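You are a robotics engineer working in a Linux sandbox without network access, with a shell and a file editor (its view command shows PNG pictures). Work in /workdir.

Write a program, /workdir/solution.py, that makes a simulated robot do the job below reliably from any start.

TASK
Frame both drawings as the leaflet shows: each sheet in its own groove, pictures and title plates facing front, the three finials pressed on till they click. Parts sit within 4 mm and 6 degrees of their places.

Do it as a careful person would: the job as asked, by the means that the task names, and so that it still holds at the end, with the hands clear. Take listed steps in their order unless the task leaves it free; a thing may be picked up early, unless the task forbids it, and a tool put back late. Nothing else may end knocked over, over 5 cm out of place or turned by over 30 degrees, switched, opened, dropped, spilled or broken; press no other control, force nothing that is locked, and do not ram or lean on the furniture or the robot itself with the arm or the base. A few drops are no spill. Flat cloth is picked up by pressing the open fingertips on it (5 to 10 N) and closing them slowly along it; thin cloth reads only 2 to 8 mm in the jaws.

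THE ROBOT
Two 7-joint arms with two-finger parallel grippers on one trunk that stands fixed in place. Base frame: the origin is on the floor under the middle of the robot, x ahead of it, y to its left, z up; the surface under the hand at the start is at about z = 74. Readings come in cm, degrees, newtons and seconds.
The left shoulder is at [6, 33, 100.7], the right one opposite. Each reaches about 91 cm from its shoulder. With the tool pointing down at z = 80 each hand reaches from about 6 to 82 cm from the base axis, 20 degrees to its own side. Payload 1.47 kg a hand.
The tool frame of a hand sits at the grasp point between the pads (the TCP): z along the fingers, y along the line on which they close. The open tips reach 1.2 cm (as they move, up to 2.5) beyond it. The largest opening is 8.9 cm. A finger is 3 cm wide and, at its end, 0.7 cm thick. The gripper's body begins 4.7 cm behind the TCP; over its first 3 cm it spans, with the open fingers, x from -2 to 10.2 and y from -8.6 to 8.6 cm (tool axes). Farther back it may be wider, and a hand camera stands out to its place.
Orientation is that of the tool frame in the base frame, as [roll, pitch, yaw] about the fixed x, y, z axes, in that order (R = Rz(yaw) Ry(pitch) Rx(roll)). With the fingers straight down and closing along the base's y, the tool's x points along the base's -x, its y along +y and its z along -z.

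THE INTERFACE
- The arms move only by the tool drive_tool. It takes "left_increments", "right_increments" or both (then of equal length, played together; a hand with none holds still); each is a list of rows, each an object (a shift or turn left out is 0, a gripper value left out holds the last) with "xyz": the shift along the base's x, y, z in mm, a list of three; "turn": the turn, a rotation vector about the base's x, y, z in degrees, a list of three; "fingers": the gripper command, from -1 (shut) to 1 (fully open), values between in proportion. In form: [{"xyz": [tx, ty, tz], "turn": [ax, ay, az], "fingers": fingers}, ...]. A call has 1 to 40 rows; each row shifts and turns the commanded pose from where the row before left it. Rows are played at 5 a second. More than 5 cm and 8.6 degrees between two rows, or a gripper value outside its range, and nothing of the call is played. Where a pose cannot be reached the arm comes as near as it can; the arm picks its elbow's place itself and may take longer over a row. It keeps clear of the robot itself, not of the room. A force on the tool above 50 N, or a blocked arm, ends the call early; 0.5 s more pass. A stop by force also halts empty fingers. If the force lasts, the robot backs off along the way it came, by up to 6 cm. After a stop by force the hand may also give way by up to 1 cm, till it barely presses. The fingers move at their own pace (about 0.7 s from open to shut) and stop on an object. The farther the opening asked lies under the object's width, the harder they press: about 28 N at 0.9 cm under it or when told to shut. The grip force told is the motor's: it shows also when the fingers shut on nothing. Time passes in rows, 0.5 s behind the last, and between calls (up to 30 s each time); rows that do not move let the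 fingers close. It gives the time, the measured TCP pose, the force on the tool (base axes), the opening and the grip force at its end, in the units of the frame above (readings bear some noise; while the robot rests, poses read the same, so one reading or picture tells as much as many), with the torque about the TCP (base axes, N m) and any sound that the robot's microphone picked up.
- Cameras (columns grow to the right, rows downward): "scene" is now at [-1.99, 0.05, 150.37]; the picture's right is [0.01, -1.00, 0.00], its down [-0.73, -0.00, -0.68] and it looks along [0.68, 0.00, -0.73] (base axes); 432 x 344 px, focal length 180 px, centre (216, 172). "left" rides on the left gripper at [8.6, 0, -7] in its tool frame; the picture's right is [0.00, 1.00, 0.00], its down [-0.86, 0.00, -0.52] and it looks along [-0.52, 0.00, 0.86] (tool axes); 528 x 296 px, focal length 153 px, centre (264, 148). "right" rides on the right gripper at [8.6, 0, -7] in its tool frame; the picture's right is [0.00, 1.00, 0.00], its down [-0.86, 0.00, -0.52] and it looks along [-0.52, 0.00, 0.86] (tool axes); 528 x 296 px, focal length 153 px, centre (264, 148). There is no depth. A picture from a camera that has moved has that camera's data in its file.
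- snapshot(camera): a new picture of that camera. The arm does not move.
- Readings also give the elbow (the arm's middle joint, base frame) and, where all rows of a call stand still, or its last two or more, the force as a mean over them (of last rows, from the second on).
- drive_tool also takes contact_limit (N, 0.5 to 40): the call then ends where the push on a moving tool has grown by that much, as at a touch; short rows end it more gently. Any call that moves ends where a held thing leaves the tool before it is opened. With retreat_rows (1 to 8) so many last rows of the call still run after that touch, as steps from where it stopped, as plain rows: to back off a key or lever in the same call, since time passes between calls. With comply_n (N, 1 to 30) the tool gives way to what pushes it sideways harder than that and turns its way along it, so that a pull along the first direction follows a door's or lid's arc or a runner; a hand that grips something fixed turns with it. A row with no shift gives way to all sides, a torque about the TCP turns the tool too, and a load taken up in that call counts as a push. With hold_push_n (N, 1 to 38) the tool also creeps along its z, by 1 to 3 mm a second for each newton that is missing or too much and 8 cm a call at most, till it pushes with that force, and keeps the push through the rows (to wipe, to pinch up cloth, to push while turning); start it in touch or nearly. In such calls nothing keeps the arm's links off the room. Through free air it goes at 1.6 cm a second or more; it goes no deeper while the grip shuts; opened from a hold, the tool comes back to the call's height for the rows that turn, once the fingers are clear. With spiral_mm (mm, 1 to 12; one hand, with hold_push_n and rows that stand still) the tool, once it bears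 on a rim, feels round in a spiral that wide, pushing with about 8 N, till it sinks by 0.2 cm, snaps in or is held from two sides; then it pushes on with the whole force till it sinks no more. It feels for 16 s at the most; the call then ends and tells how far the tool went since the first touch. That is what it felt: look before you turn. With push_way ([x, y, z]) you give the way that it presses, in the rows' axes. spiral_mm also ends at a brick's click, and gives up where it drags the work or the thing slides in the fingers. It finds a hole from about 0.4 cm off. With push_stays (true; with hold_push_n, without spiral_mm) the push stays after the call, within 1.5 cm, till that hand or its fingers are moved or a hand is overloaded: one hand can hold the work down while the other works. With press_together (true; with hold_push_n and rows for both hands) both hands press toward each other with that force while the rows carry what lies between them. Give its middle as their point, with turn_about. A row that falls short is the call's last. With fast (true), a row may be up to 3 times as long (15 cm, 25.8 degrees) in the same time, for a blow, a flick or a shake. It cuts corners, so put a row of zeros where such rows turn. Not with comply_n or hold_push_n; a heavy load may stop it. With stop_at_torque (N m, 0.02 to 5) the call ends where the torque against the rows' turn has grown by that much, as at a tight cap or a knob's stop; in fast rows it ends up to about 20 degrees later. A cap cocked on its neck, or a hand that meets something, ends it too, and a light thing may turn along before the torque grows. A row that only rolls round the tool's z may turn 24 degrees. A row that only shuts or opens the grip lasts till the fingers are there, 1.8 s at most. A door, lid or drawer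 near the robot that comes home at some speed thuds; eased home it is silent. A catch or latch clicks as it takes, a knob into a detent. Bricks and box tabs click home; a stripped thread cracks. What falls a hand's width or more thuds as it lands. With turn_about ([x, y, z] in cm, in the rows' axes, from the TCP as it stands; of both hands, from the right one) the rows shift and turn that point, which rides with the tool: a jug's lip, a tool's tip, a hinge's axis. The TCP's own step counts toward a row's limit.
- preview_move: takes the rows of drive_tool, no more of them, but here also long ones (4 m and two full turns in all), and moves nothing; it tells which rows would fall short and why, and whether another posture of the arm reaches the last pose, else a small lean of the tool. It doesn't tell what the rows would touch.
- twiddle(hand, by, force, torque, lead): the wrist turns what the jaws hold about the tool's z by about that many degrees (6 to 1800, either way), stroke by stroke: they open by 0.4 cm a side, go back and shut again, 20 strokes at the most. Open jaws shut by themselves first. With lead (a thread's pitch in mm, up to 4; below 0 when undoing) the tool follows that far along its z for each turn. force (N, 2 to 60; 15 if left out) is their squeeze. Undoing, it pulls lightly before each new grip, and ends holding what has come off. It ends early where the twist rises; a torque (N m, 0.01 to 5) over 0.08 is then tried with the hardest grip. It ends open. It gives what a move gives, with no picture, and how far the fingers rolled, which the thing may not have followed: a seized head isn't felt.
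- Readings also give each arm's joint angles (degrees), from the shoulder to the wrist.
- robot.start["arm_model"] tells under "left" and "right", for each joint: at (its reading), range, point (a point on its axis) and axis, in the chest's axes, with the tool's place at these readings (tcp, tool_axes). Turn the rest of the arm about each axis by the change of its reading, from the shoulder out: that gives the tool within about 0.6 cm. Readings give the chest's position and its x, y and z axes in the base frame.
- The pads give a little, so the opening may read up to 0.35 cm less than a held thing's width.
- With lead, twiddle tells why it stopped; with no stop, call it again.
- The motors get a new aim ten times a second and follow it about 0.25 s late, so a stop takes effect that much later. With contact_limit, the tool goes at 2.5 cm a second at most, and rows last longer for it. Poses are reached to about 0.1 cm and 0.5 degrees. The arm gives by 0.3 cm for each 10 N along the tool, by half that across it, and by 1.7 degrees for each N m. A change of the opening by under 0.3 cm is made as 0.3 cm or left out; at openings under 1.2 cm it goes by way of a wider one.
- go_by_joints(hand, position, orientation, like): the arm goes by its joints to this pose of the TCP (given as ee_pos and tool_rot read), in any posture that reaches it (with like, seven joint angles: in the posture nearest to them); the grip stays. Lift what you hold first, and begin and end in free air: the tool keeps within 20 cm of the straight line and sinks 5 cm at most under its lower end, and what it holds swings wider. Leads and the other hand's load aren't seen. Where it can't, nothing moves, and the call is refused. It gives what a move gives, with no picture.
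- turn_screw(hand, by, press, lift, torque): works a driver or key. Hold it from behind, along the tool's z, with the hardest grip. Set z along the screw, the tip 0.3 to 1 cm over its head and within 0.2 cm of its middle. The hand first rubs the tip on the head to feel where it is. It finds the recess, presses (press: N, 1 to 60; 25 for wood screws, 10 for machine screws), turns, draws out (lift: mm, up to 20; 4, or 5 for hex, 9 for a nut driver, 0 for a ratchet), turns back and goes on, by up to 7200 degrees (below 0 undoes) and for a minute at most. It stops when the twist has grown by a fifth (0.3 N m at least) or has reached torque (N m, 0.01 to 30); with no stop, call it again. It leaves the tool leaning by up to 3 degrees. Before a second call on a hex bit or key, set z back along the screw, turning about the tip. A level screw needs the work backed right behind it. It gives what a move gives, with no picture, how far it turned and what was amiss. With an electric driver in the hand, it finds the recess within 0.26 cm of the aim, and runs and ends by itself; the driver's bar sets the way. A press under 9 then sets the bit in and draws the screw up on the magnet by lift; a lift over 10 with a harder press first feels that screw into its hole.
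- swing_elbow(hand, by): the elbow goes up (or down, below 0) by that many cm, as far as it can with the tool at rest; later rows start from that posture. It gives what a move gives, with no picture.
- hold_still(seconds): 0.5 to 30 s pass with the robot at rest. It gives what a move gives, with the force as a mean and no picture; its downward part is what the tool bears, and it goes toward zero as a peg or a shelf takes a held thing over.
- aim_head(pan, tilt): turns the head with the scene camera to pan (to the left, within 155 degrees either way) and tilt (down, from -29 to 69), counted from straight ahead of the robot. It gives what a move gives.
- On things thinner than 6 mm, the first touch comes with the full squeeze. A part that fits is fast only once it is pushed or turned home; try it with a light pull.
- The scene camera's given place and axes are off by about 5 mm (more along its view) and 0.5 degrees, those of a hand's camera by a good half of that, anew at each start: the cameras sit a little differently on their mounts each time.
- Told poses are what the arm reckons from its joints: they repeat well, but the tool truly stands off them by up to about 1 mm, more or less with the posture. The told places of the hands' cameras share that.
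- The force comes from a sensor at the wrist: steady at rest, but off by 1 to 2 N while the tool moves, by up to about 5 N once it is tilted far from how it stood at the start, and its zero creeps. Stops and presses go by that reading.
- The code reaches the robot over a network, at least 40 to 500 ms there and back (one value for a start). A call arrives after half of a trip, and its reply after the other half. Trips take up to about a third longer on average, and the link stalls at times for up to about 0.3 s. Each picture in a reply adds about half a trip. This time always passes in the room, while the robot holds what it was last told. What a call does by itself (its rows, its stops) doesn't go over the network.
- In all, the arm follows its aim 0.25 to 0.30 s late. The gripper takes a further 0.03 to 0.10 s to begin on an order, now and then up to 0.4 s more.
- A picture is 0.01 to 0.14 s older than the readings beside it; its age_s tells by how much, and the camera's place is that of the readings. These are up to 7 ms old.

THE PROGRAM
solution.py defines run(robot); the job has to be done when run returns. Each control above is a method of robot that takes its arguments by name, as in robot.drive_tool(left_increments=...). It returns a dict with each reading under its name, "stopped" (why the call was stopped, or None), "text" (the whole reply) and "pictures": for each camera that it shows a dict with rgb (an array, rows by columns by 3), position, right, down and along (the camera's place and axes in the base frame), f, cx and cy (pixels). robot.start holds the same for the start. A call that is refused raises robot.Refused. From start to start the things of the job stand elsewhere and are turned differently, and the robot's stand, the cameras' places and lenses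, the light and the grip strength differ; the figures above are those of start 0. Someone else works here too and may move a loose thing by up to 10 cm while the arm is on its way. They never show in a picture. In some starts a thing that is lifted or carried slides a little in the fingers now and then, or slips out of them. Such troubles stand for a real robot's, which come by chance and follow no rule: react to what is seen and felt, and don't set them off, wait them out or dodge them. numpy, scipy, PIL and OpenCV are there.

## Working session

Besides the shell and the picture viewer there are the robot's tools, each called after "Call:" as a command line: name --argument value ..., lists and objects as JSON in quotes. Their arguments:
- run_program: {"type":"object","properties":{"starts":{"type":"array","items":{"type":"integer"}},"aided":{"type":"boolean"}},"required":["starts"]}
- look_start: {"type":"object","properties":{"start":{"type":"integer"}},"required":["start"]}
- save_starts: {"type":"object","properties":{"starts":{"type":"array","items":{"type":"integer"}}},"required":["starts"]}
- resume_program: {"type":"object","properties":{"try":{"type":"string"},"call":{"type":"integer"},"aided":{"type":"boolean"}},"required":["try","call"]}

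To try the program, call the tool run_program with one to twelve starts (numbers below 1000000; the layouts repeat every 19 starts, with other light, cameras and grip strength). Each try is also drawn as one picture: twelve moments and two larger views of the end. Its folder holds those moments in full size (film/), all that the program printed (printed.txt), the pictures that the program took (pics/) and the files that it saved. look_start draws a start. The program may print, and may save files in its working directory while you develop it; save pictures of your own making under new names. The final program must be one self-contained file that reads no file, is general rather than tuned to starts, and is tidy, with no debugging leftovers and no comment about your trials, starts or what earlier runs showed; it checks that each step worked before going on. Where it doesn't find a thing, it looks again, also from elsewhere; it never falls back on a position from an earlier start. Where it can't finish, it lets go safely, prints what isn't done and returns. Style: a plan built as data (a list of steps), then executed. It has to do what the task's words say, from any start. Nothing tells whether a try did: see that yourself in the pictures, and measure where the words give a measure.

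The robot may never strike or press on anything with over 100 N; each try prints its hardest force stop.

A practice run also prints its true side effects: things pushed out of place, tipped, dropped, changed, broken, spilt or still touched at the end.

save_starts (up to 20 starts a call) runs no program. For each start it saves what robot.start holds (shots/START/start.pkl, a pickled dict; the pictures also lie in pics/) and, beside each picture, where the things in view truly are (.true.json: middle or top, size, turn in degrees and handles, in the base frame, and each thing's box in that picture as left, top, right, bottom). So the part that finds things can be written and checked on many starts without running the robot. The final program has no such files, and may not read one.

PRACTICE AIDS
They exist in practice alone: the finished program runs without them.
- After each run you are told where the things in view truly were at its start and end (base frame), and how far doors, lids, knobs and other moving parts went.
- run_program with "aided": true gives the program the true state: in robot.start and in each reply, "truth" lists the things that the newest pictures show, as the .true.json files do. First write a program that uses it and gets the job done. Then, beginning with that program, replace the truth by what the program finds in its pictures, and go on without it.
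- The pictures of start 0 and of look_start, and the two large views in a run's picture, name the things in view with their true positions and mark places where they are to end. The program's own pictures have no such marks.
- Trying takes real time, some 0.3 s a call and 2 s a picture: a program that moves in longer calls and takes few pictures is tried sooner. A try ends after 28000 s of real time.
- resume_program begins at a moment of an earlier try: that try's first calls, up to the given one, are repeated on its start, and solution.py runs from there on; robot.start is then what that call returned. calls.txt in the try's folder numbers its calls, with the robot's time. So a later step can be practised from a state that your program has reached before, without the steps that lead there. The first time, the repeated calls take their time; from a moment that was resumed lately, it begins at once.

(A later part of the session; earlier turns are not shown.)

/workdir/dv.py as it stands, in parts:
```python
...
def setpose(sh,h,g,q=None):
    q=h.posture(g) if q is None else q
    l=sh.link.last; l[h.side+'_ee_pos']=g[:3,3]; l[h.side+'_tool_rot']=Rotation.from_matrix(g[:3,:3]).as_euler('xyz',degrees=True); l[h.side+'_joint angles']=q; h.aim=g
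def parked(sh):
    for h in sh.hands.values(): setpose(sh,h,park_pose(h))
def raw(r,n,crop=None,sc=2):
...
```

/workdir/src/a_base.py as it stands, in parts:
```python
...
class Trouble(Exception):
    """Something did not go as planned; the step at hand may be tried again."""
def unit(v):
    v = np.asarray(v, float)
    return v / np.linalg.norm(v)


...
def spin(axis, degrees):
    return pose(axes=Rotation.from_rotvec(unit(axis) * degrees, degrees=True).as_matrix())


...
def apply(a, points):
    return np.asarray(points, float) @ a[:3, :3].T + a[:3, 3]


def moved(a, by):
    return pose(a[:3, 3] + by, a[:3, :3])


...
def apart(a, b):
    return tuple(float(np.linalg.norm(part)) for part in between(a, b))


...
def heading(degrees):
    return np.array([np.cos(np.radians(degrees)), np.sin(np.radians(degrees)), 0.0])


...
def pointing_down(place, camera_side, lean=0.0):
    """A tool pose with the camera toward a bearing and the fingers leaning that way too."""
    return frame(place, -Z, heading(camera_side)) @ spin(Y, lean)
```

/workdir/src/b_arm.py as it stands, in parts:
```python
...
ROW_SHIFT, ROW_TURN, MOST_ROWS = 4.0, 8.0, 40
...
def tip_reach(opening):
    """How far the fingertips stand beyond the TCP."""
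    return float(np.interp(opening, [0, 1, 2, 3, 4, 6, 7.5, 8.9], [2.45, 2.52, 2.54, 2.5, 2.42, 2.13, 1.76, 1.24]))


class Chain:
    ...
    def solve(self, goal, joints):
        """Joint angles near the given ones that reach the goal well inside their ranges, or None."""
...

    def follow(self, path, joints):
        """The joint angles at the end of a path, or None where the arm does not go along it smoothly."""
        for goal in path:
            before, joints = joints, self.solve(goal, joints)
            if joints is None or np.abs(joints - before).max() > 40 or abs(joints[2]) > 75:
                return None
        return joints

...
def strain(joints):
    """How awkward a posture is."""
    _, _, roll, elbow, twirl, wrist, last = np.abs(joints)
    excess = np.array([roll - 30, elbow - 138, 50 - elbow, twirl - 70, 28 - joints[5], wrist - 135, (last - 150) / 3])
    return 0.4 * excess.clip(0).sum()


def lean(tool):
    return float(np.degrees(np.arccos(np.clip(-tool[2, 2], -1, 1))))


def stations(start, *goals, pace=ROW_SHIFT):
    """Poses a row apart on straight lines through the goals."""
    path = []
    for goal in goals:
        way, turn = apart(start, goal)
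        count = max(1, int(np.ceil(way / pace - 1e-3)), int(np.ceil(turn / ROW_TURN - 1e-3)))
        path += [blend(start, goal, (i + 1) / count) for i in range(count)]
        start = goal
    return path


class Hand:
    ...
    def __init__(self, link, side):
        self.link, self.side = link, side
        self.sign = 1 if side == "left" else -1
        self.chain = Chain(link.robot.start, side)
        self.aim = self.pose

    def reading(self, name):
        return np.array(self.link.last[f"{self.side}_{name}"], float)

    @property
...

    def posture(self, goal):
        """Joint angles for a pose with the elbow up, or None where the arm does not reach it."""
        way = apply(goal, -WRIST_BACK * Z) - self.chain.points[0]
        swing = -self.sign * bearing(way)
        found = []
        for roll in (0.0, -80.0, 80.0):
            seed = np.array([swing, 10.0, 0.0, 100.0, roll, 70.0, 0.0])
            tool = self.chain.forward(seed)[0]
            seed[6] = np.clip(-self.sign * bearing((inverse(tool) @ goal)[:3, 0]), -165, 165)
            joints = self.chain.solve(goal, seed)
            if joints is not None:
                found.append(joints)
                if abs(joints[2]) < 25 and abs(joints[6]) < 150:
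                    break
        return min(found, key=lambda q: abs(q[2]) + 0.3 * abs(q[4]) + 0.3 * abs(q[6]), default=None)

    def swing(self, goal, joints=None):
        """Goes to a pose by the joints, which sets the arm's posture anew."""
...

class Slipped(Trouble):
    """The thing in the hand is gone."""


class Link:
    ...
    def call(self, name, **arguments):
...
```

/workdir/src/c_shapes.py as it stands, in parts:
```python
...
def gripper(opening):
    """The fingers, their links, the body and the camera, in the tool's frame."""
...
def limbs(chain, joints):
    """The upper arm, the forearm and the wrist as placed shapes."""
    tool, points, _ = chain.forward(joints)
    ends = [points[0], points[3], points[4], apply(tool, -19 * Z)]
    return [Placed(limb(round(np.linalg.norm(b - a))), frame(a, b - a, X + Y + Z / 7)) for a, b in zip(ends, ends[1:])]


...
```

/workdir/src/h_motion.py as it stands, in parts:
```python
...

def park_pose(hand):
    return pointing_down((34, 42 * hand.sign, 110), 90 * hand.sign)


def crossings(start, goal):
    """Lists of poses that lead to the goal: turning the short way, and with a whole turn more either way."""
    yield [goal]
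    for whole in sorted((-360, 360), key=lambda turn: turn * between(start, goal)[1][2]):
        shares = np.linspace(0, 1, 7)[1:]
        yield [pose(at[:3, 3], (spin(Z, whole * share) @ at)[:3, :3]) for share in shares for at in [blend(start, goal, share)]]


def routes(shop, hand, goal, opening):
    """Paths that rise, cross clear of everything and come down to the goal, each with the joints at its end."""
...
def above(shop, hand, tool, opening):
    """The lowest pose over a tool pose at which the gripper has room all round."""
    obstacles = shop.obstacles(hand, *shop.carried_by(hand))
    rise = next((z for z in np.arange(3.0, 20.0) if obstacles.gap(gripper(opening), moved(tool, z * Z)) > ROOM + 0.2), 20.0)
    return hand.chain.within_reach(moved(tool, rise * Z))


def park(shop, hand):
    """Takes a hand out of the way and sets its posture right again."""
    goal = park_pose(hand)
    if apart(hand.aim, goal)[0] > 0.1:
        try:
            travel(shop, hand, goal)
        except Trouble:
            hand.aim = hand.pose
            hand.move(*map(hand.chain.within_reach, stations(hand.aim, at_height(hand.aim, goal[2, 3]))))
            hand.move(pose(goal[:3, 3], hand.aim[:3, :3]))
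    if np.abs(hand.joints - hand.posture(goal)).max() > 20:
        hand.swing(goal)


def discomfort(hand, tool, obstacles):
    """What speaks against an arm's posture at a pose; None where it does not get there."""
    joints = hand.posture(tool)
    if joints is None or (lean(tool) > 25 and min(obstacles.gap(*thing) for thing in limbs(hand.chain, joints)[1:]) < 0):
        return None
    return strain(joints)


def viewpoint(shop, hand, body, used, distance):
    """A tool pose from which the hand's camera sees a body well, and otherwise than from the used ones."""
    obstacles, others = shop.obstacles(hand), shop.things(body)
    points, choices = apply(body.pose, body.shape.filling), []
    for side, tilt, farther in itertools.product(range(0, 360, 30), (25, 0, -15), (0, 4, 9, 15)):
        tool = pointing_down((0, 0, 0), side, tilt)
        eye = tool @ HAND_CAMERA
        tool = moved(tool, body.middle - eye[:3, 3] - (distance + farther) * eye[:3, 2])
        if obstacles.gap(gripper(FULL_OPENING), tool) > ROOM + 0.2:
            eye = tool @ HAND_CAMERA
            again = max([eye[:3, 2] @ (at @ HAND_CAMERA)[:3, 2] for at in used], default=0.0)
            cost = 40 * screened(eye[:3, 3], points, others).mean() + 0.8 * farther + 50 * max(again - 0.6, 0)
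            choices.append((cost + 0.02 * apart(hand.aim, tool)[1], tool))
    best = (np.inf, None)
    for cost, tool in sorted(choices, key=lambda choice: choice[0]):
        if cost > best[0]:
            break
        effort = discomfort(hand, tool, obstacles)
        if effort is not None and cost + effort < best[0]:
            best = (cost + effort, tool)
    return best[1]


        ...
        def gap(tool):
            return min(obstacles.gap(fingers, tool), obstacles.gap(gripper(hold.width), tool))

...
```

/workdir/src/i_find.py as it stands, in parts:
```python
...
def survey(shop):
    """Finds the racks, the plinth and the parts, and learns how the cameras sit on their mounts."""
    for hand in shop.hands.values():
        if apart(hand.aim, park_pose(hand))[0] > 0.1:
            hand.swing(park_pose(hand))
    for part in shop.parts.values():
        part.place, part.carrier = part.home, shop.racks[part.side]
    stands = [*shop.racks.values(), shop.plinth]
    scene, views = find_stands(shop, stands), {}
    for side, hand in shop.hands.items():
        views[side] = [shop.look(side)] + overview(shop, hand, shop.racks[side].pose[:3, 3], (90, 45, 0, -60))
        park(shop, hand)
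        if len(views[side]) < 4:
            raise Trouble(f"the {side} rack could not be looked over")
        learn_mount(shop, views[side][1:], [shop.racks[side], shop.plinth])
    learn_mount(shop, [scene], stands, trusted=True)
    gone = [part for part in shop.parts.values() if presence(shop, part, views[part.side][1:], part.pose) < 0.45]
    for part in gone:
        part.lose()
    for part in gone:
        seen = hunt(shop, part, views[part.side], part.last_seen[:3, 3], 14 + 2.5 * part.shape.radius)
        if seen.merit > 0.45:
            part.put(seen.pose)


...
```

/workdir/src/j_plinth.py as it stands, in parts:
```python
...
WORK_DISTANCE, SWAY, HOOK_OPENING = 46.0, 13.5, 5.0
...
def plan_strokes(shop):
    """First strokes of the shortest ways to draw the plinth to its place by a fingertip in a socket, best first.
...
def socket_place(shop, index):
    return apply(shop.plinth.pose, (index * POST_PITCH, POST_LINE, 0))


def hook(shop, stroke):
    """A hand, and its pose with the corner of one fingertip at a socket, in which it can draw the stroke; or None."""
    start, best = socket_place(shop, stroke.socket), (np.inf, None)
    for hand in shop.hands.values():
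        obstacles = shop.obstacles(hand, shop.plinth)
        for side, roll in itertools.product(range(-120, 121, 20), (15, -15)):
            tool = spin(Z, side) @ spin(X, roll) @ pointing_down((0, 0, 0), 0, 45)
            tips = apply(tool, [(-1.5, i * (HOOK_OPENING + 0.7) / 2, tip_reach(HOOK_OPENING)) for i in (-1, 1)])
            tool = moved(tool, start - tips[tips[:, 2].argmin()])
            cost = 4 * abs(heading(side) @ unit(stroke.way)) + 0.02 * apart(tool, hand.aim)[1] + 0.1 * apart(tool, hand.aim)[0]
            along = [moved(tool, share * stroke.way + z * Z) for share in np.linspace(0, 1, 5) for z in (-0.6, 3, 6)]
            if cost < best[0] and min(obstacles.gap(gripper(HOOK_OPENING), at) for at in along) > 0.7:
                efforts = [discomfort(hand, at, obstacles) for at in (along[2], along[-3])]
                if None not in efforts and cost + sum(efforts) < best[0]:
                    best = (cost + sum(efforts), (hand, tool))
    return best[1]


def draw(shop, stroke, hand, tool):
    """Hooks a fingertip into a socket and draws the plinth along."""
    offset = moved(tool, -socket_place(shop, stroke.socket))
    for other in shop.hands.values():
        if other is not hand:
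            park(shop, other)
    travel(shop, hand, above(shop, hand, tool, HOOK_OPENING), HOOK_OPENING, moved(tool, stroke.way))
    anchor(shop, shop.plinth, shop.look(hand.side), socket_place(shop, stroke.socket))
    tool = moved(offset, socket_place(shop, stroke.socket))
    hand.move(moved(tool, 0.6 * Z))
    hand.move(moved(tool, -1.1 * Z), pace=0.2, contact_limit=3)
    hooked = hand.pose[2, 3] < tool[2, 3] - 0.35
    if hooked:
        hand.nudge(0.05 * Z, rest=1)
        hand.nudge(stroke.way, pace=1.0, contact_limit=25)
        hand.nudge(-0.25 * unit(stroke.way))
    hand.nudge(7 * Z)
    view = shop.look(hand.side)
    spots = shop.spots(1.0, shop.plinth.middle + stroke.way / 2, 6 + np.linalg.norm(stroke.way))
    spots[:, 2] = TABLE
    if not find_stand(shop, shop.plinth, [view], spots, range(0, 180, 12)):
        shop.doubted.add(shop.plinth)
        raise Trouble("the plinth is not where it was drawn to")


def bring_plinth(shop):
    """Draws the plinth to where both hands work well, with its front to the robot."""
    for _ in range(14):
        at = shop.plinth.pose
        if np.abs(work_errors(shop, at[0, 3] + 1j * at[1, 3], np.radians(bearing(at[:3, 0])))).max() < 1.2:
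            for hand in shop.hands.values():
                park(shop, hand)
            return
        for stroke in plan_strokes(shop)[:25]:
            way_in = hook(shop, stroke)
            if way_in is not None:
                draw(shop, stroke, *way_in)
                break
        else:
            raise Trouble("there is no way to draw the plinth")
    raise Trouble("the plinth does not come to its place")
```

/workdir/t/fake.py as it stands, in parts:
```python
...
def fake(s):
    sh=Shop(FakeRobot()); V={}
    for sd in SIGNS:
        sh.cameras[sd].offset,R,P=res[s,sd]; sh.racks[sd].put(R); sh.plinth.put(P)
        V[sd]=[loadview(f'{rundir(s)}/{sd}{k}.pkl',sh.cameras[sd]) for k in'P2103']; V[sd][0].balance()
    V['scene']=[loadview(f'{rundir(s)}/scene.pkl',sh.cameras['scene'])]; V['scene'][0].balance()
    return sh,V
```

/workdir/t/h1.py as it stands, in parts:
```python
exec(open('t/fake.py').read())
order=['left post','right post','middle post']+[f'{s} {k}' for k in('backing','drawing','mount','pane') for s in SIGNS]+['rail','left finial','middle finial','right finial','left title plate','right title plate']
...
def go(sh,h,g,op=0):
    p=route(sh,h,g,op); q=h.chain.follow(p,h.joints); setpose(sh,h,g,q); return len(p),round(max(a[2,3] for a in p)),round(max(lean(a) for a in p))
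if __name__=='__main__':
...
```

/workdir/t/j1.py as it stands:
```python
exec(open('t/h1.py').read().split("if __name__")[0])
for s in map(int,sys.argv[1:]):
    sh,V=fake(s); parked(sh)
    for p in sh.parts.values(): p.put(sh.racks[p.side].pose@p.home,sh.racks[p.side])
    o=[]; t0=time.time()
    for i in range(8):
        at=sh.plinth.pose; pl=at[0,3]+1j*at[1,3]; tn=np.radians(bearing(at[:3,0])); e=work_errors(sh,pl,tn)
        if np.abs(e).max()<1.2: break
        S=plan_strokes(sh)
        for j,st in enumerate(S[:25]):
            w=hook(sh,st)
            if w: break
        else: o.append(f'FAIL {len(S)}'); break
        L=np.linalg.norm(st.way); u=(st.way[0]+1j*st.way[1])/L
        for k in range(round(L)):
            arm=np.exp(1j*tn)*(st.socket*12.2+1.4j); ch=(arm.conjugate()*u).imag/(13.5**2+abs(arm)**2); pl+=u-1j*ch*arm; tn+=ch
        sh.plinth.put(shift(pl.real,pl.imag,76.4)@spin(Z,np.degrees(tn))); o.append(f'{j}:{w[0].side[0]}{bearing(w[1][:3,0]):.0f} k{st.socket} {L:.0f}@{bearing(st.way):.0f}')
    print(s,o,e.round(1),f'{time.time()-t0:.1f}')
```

```bash
cd /workdir && python - <<'E'
s=open('src/b_arm.py').read()
s=s.replace("twirl - 70, 28 - joints[5]","(twirl - 50) / 2, 30 - joints[5]")
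s=s.replace('''    def follow(self, path, joints):''','''    def follow(self, path, joints, leap=40):''').replace(".max() > 40 or abs",".max() > leap or abs")
s=s.replace("def stations(start, *goals, pace=ROW_SHIFT):","def stations(start, *goals, pace=ROW_SHIFT, sweep=ROW_TURN):").replace("int(np.ceil(turn / ROW_TURN - 1e-3))","int(np.ceil(turn / sweep - 1e-3))")
open('src/b_arm.py','w').write(s)
s=open('src/h_motion.py').read()
a=s.index("def discomfort"); b=s.index("def viewpoint")
s=s[:a]+'''def discomfort(hand, tool, obstacles):
    """What speaks against the posture in which an arm comes to a pose from its park; None where it does not."""
    start, efforts = park_pose(hand), []
    for way in itertools.islice(crossings(start, moved(tool, 10 * Z)), 2):
        path = [*map(hand.chain.within_reach, stations(start, *way, pace=12, sweep=24)), tool]
        joints = hand.chain.follow(path, hand.rest, leap=70)
        if joints is not None and (lean(tool) < 25 or min(obstacles.gap(*arm) for arm in limbs(hand.chain, joints)[1:]) > 0):
            efforts.append(strain(joints))
            if abs(joints[6]) < 150:
                break
    return min(efforts, default=None)


'''+s[b:]
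s=s.replace('''def park_pose(hand):
    return pointing_down((34, 42 * hand.sign, 110), 90 * hand.sign)


''','').replace("park_pose(hand)","hand.park")
s=s.replace('''    if apart(hand.aim, goal)[0] > 0.1:
        try:''','''    if apart(hand.aim, goal)[0] > 1:
        try:''').replace('''    if np.abs(hand.joints - hand.posture(goal)).max() > 20:
        hand.swing(goal)''','''    if np.abs(hand.joints - hand.rest).max() > 20:
        hand.swing_home()''')
open('src/h_motion.py','w').write(s)
s=open('src/b_arm.py').read()
a=s.index("    def posture(self"); b=s.index("class Slipped")
s=s[:a]+'''    def swing_home(self):
        """Goes to the park by the joints, which sets the arm's posture anew."""
        self.link.call("go_by_joints", hand=self.side, position=self.park[:3, 3].tolist(), like=self.rest.tolist(),
                       orientation=Rotation.from_matrix(self.park[:3, :3]).as_euler("xyz", degrees=True).tolist())
        self.aim = self.park


'''+s[b:]
s=s.replace('''        self.aim = self.pose

    def reading''','''        self.aim = self.pose
        self.park = pointing_down((34, 42 * self.sign, 110), 90 * self.sign)
        self.rest = self.chain.solve(self.park, (-18, -35, 0, 126, 0, 89, 72))

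    def reading''')
open('src/b_arm.py','w').write(s)
s=open('src/i_find.py').read()
s=s.replace('''        if apart(hand.aim, park_pose(hand))[0] > 0.1:
            hand.swing(park_pose(hand))''','''        hand.swing_home()''')
open('src/i_find.py','w').write(s)
s=open('src/j_plinth.py').read()
a=s.index("def hook("); b=s.index("def draw(")
s=s[:a]+'''def hook(shop, stroke):
    """The cost, a hand, and its pose with the corner of one fingertip at a socket, in which it can draw the stroke."""
    start, best = socket_place(shop, stroke.socket), (np.inf, None, None)
    for hand in shop.hands.values():
        obstacles = shop.obstacles(hand, shop.plinth)
        for side, roll in itertools.product(range(-135, 136, 27), (15, -15)):
            pushing = heading(side) @ unit(stroke.way)
            tool = spin(Z, side) @ spin(X, roll) @ pointing_down((0, 0, 0), 0, 45 if pushing > 0.3 else 35)
            tips = apply(tool, [(-1.5, i * (HOOK_OPENING + 0.7) / 2, tip_reach(HOOK_OPENING)) for i in (-1, 1)])
            tool = moved(tool, start - tips[tips[:, 2].argmin()])
            cost = 5 * max(pushing, 0) + 0.01 * apart(tool, hand.park)[1] + 0.1 * apart(tool, hand.park)[0]
            along = [moved(tool, share * stroke.way + z * Z) for share in np.linspace(0, 1, 5) for z in (-0.6, 3, 6)]
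            if cost < best[0] and min(obstacles.gap(gripper(HOOK_OPENING), at) for at in along) > 0.7:
                efforts = [discomfort(hand, at, obstacles) for at in (along[1], along[-3])]
                if None not in efforts and cost + max(efforts) < best[0]:
                    best = (cost + max(efforts), hand, tool)
    return best


'''+s[b:]
s=s.replace('''        for stroke in plan_strokes(shop)[:25]:
            way_in = hook(shop, stroke)
            if way_in is not None:
                draw(shop, stroke, *way_in)
                break
        else:
            raise Trouble("there is no way to draw the plinth")
''','''        draw(shop, *best_stroke(shop))
''')
s=s.replace('''def draw(shop''','''def best_stroke(shop):
    best = (np.inf, None)
    for rank, stroke in enumerate(plan_strokes(shop)[:25]):
        if best[0] < rank + 10:
            break
        cost, hand, tool = hook(shop, stroke)
        if cost + rank < best[0]:
            best = (cost + rank, (stroke, hand, tool))
    if best[1] is None:
        raise Trouble("there is no way to draw the plinth")
    return best[1]


def draw(shop''')
open('src/j_plinth.py','w').write(s)
s=open('dv.py').read()
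s=s.replace("q=h.posture(g) if q is None else q","q=h.rest if q is None else q").replace("park_pose(h)","h.park")
open('dv.py','w').write(s)
s=open('t/h1.py').read()
a=s.index("def parked"); b=s.index("def go(")
s=s[:a]+s[b:]
s=s.replace("p=route(sh,h,g,op); q=h.chain.follow(p,h.joints); setpose(sh,h,g,q);","p,q=next(routes(sh,h,g,op)); setpose(sh,h,g,q);")
open('t/h1.py','w').write(s)
s=open('t/fake.py').read()
s=s.replace("V={}","V={}; sh.link.last=dict(sh.link.last)")
open('t/fake.py','w').write(s)
s=open('t/j1.py').read()
a=s.index("        S=plan_strokes"); b=s.index("        L=np")
s=s[:a]+"        st,*w=best_stroke(sh); parked(sh); go(sh,w[0],above(sh,w[0],w[1],5.),5.); q=w[0].chain.follow(stations(w[0].aim,w[1],moved(w[1],st.way)),w[0].joints); j=f'{strain(w[0].joints):.0f}/{strain(q):.0f}'; parked(sh)\n"+s[b:]
open('t/j1.py','w').write(s)
E
./py t/j1.py $(seq 0 18)
```

```text
0 ['0/1:l-71 k0 12@180', '0/2:l71 k-1 10@168'] [ 0.2  0.4 -0.5] 2.9
1 ['1/1:r-44 k1 12@-168', '0/2:r-71 k0 12@180'] [-0.1 -0.1  0. ] 3.8
2 ['3/4:r-150 k1 6@-84', '5/4:r-37 k-1 12@84', '0/0:l-125 k1 2@-36', '1/1:l44 k-1 4@168', '0/1:r71 k-1 20@168'] [ 0.2 -0.1  0.2] 17.4
3 ['3/3:l118 k1 20@-108', '0/1:l-44 k-1 16@96', '0/0:l71 k-1 18@168'] [ 0.3  0.4 -0.3] 6.3
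4 ['0/2:l-71 k0 16@180'] [0.5 0.  0. ] 2.7
5 ['3/2:r-123 k1 16@-84', '4/4:r10 k-1 12@96', '0/1:r71 k-1 22@168'] [-0.3  0.4 -0.5] 16.1
6 ['12/12:r118 k0 6@-168', '3/2:r-125 k1 3@-60', '0/0:l-71 k-1 14@144', '0/2:l71 k-1 12@168'] [-0.2  0.  -0.3] 12.3
7 ['3/2:l125 k-1 6@60', '10/11:r118 k1 8@-120', '0/1:l-71 k1 18@-168'] [ 0.  -0.2 -0.1] 10.0
8 ['3/2:r-44 k-1 26@108', '1/2:r-44 k1 24@-144'] [ 0.2 -0.2  0.2] 12.1
9 ['3/3:l118 k1 10@-120', '4/1:r-44 k-1 26@144', '3/3:r-145 k1 12@-24'] [ 0.  -0.2  0. ] 11.5
10 ['0/1:l71 k1 16@-168', '3/3:l118 k1 24@-120', '0/1:l-71 k-1 20@108', '3/3:r-145 k1 14@-12', '0/2:l71 k-1 10@168'] [0.1 0.2 0.1] 15.1
11 ['0/0:l-71 k0 8@168', '3/2:r-125 k1 6@-60', '0/1:r71 k-1 24@156'] [-0.2  0.1 -0.7] 11.3
12 ['3/3:r-118 k-1 6@156', '0/0:r71 k1 22@-84', '1/2:l-71 k1 22@-168'] [-0.7 -0.7  0.7] 8.4
13 ['0/0:r71 k1 14@-120', '0/2:l-71 k1 18@-156', '3/3:l145 k-1 10@12'] [-0.1 -0.1 -0.2] 9.1
14 ['3/3:r-118 k-1 12@96', '0/0:r71 k1 12@-120', '3/2:l125 k-1 5@24', '0/1:l-71 k1 18@-168'] [-0.4  0.5  0.5] 16.2
15 ['4/4:l-71 k-1 12@60', '10/12:r118 k1 10@-156', '0/2:r-71 k1 14@-168'] [0.1 0.1 0. ] 8.2
16 ['3/3:r-150 k1 3@-72', '0/2:r71 k-1 22@156'] [ 0.2  0.3 -0.6] 8.0
17 ['3/11:r-145 k-1 26@144', '0/1:r71 k1 20@-108', '3/3:l145 k-1 14@24', '0/0:l-71 k1 10@-168'] [0.1 0.1 0.2] 10.2
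18 ['1/1:l71 k-1 5@-168', '0/1:l-71 k1 20@-168'] [-0.  -0.  -0.2] 6.1
```

```bash
cd /workdir && ls && wc -l src/*.py && cat src/a_base.py src/b_arm.py
```

```text
dev0.py
devlog.py
dv.py
geo.py
kin.py
lib0.py
mk.sh
mont.py
pics
py
runs
shots
solution.py
src
start0
t
tmp
tools.py
  110 src/a_base.py
  182 src/b_arm.py
  220 src/c_shapes.py
  232 src/d_sight.py
   73 src/e_hunt.py
  101 src/f_parts.py
   64 src/g_shop.py
  158 src/h_motion.py
  236 src/i_find.py
  138 src/j_plinth.py
  260 src/k_fit.py
   67 src/z_plan.py
 1841 total
"""Builds the standing double picture frame of the leaflet.

Lengths are in cm and angles in degrees; poses are 4 x 4 matrices in the base frame.
"""
import functools
import itertools
from collections import namedtuple

import cv2
import numpy as np
from scipy.spatial import ConvexHull
from scipy.spatial.transform import Rotation

# ---------------------------------------------------------------------------- poses

X, Y, Z = np.eye(3)
SAME = np.eye(4)


class Trouble(Exception):
    """Something did not go as planned; the step at hand may be tried again."""


def unit(v):
    v = np.asarray(v, float)
    return v / np.linalg.norm(v)


def pose(place=(0, 0, 0), axes=None):
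    result = np.eye(4)
    result[:3, 3] = place
    if axes is not None:
        result[:3, :3] = axes
    return result


def shift(x=0.0, y=0.0, z=0.0):
    return pose((x, y, z))


def spin(axis, degrees):
    return pose(axes=Rotation.from_rotvec(unit(axis) * degrees, degrees=True).as_matrix())


def inverse(a):
    return pose(-a[:3, :3].T @ a[:3, 3], a[:3, :3].T)


def apply(a, points):
    return np.asarray(points, float) @ a[:3, :3].T + a[:3, 3]


def moved(a, by):
    return pose(a[:3, 3] + by, a[:3, :3])


def at_height(a, z):
    return moved(a, Z * (z - a[2, 3]))


def levelled(a, z):
    """The pose that stands upright at a height, where and as turned as the given one."""
    return at_height(pose(a[:3, 3]) @ spin(Z, bearing(a[:3, 0])), z)


def twist(six):
    """The pose of a shift (three values) and a rotation vector in degrees (three more)."""
    return pose(six[:3], Rotation.from_rotvec(six[3:], degrees=True).as_matrix())


def untwist(a):
    return np.r_[a[:3, 3], Rotation.from_matrix(a[:3, :3]).as_rotvec(degrees=True)]


def between(a, b):
    """The shift and the turn, in base axes, that lead from pose a to pose b."""
    return b[:3, 3] - a[:3, 3], Rotation.from_matrix(b[:3, :3] @ a[:3, :3].T).as_rotvec(degrees=True)


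def apart(a, b):
    return tuple(float(np.linalg.norm(part)) for part in between(a, b))


def blend(a, b, share):
    way, turn = between(a, b)
    return pose(a[:3, 3] + share * way, Rotation.from_rotvec(share * turn, degrees=True).as_matrix() @ a[:3, :3])


def wrap(degrees):
    return (degrees + 180.0) % 360.0 - 180.0


def bearing(v):
    return float(np.degrees(np.arctan2(v[1], v[0])))


def heading(degrees):
    return np.array([np.cos(np.radians(degrees)), np.sin(np.radians(degrees)), 0.0])


def frame(place, z, x):
    """The pose at a place with this z axis and its x axis as near to x as can be."""
    z = unit(z)
    x = unit(x - z * np.dot(x, z))
    return pose(place, np.column_stack([x, np.cross(z, x), z]))


def pointing_down(place, camera_side, lean=0.0):
    """A tool pose with the camera toward a bearing and the fingers leaning that way too."""
    return frame(place, -Z, heading(camera_side)) @ spin(Y, lean)


# ---------------------------------------------------------------------------- arms

FULL_OPENING = 8.9
ROW_SHIFT, ROW_TURN, MOST_ROWS = 4.0, 8.0, 40
ARM_LENGTH, WRIST_BACK, WRIST_ASIDE = 63.6, 24.7, 7.6


def tip_reach(opening):
    """How far the fingertips stand beyond the TCP."""
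    return float(np.interp(opening, [0, 1, 2, 3, 4, 6, 7.5, 8.9], [2.45, 2.52, 2.54, 2.5, 2.42, 2.13, 1.76, 1.24]))


class Chain:
    """The joints of one arm, to tell beforehand what it reaches."""

    def __init__(self, start, side):
        model = start["arm_model"][side]
        chest = pose(start["chest position"], np.array(start["chest axes"]).T)
        self.rest = np.array(model["at"])
        self.low, self.high = (np.array(model["range"], float) + (4, -4)).T
        self.low[3] = 35.0
        self.points = apply(chest, model["point"])
        self.axes = np.array([unit(chest[:3, :3] @ axis) for axis in model["axis"]])
        axes = Rotation.from_matrix(np.array(model["tool_axes"]).T).as_matrix()
        self.tool = chest @ pose(model["tcp"], axes)

    def forward(self, joints):
        """The tool's pose, and a point and the direction of each joint's axis."""
        turns = Rotation.from_rotvec(self.axes * (joints - self.rest)[:, None], degrees=True).as_matrix()
        link, points, axes = np.eye(4), [], []
        for point, axis, turn in zip(self.points, self.axes, turns):
            points.append(apply(link, point))
            axes.append(link[:3, :3] @ axis)
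            link = link @ pose(point - turn @ point, turn)
        return link @ self.tool, np.array(points), np.array(axes)

    def solve(self, goal, joints):
        """Joint angles near the given ones that reach the goal well inside their ranges, or None."""
        joints = np.array(joints, float)
        for _ in range(40):
            tool, points, axes = self.forward(joints)
            way, turn = between(tool, goal)
            if np.linalg.norm(way) < 0.05 and np.linalg.norm(turn) < 0.2:
                return joints
            slope = np.vstack([np.radians(np.cross(axes, tool[:3, 3] - points)).T, 0.3 * axes.T])
            for _ in range(2):
                step = slope.T @ np.linalg.solve(slope @ slope.T + 2e-4 * np.eye(6), np.r_[way, 0.3 * turn])
                slope[:, ((joints <= self.low) & (step < 0)) | ((joints >= self.high) & (step > 0))] = 0
            joints = np.clip(joints + step * min(1.0, 25.0 / max(np.abs(step).max(), 1.0)), self.low, self.high)
        return None

    def follow(self, path, joints, leap=40):
        """The joint angles at the end of a path, or None where the arm does not go along it smoothly."""
        for goal in path:
            before, joints = joints, self.solve(goal, joints)
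            if joints is None or np.abs(joints - before).max() > leap or abs(joints[2]) > 75:
                return None
        return joints

    def within_reach(self, goal):
        """The goal, with the tool leaning outward as far as the arm needs that."""
        for _ in range(20):
            arm = apply(goal, -WRIST_BACK * Z) - self.points[0]
            along = arm @ goal[:3, 2]
            if np.hypot(along, np.sqrt(arm @ arm - along ** 2) - WRIST_ASIDE) < ARM_LENGTH:
                break
            goal = pose(goal[:3, 3], (spin(np.cross(arm, Z), 1.5) @ goal)[:3, :3])
        return goal


def strain(joints):
    """How awkward a posture is."""
    _, _, roll, elbow, twirl, wrist, last = np.abs(joints)
    excess = np.array([roll - 30, elbow - 138, 50 - elbow, (twirl - 50) / 2, 30 - joints[5], wrist - 135, (last - 150) / 3])
    return 0.4 * excess.clip(0).sum()


def lean(tool):
    return float(np.degrees(np.arccos(np.clip(-tool[2, 2], -1, 1))))


def stations(start, *goals, pace=ROW_SHIFT, sweep=ROW_TURN):
    """Poses a row apart on straight lines through the goals."""
    path = []
    for goal in goals:
        way, turn = apart(start, goal)
        count = max(1, int(np.ceil(way / pace - 1e-3)), int(np.ceil(turn / sweep - 1e-3)))
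        path += [blend(start, goal, (i + 1) / count) for i in range(count)]
        start = goal
    return path


class Hand:
    """One arm with its gripper. It keeps count of the pose that it was last told."""

    def __init__(self, link, side):
        self.link, self.side = link, side
        self.sign = 1 if side == "left" else -1
        self.chain = Chain(link.robot.start, side)
        self.aim = self.pose
        self.park = pointing_down((34, 42 * self.sign, 110), 90 * self.sign)
        self.rest = self.chain.solve(self.park, (-18, -35, 0, 126, 0, 89, 72))

    def reading(self, name):
        return np.array(self.link.last[f"{self.side}_{name}"], float)

    @property
    def pose(self):
        return pose(self.reading("ee_pos"), Rotation.from_euler("xyz", self.reading("tool_rot"), degrees=True).as_matrix())

    @property
    def opening(self):
        return float(self.reading("opening"))

    @property
    def joints(self):
        return self.reading("joint angles")

    @property
    def force(self):
        return self.reading("contact_force")

    def drive(self, rows, **options):
        reply = self.link.call("drive_tool", **{f"{self.side}_increments": rows}, **options)
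        if reply["stopped"] and "left the tool" in reply["stopped"]:
            self.aim = self.pose
            raise Slipped(f"the {self.side} hand lost what it held")
        return reply["stopped"]

    def move(self, *goals, pace=ROW_SHIFT, opening=None, rest=0, **options):
        """Goes through the goals on straight lines; tells whether something stopped it."""
        path = [self.aim] + stations(self.aim, *goals, pace=pace)
        path += [path[-1]] * rest
        for first in range(0, len(path) - 1, MOST_ROWS):
            part = path[first:first + MOST_ROWS + 1]
            rows = [{"xyz": (10 * way).tolist(), "turn": turn.tolist()} for way, turn in map(between, part, part[1:])]
            if opening is not None:
                rows[0]["fingers"] = 2 * opening / FULL_OPENING - 1
            if self.drive(rows, **options):
                fine = [blend(a, b, share) for a, b in zip(part, part[1:]) for share in np.linspace(0, 1, 21)]
                self.aim = min(fine, key=lambda p: np.dot(apart(p, self.pose), (1.0, 0.05)))
                return True
            self.aim = part[-1]
        return False

    def nudge(self, by, **options):
        return self.move(moved(self.aim, by), **options)

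    def fingers(self, opening):
        self.drive([{"fingers": 2 * opening / FULL_OPENING - 1}])

    def swing_home(self):
        """Goes to the park by the joints, which sets the arm's posture anew."""
        self.link.call("go_by_joints", hand=self.side, position=self.park[:3, 3].tolist(), like=self.rest.tolist(),
                       orientation=Rotation.from_matrix(self.park[:3, :3]).as_euler("xyz", degrees=True).tolist())
        self.aim = self.park


class Slipped(Trouble):
    """The thing in the hand is gone."""


class Link:
    """The robot with its last readings and the sounds heard since they were last asked for."""

    def __init__(self, robot):
        self.robot, self.last, self.sounds = robot, robot.start, []

    def call(self, name, **arguments):
        try:
            self.last = getattr(self.robot, name)(**arguments)
        except self.robot.Refused as refusal:
            raise Trouble(f"{name} was refused: {refusal}") from refusal
        if self.last.get("heard"):
            self.sounds.append(str(self.last["heard"]))
        return self.last

    def heard(self, sound):
        sounds, self.sounds = self.sounds, []
        return any(sound in one for one in sounds)
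```

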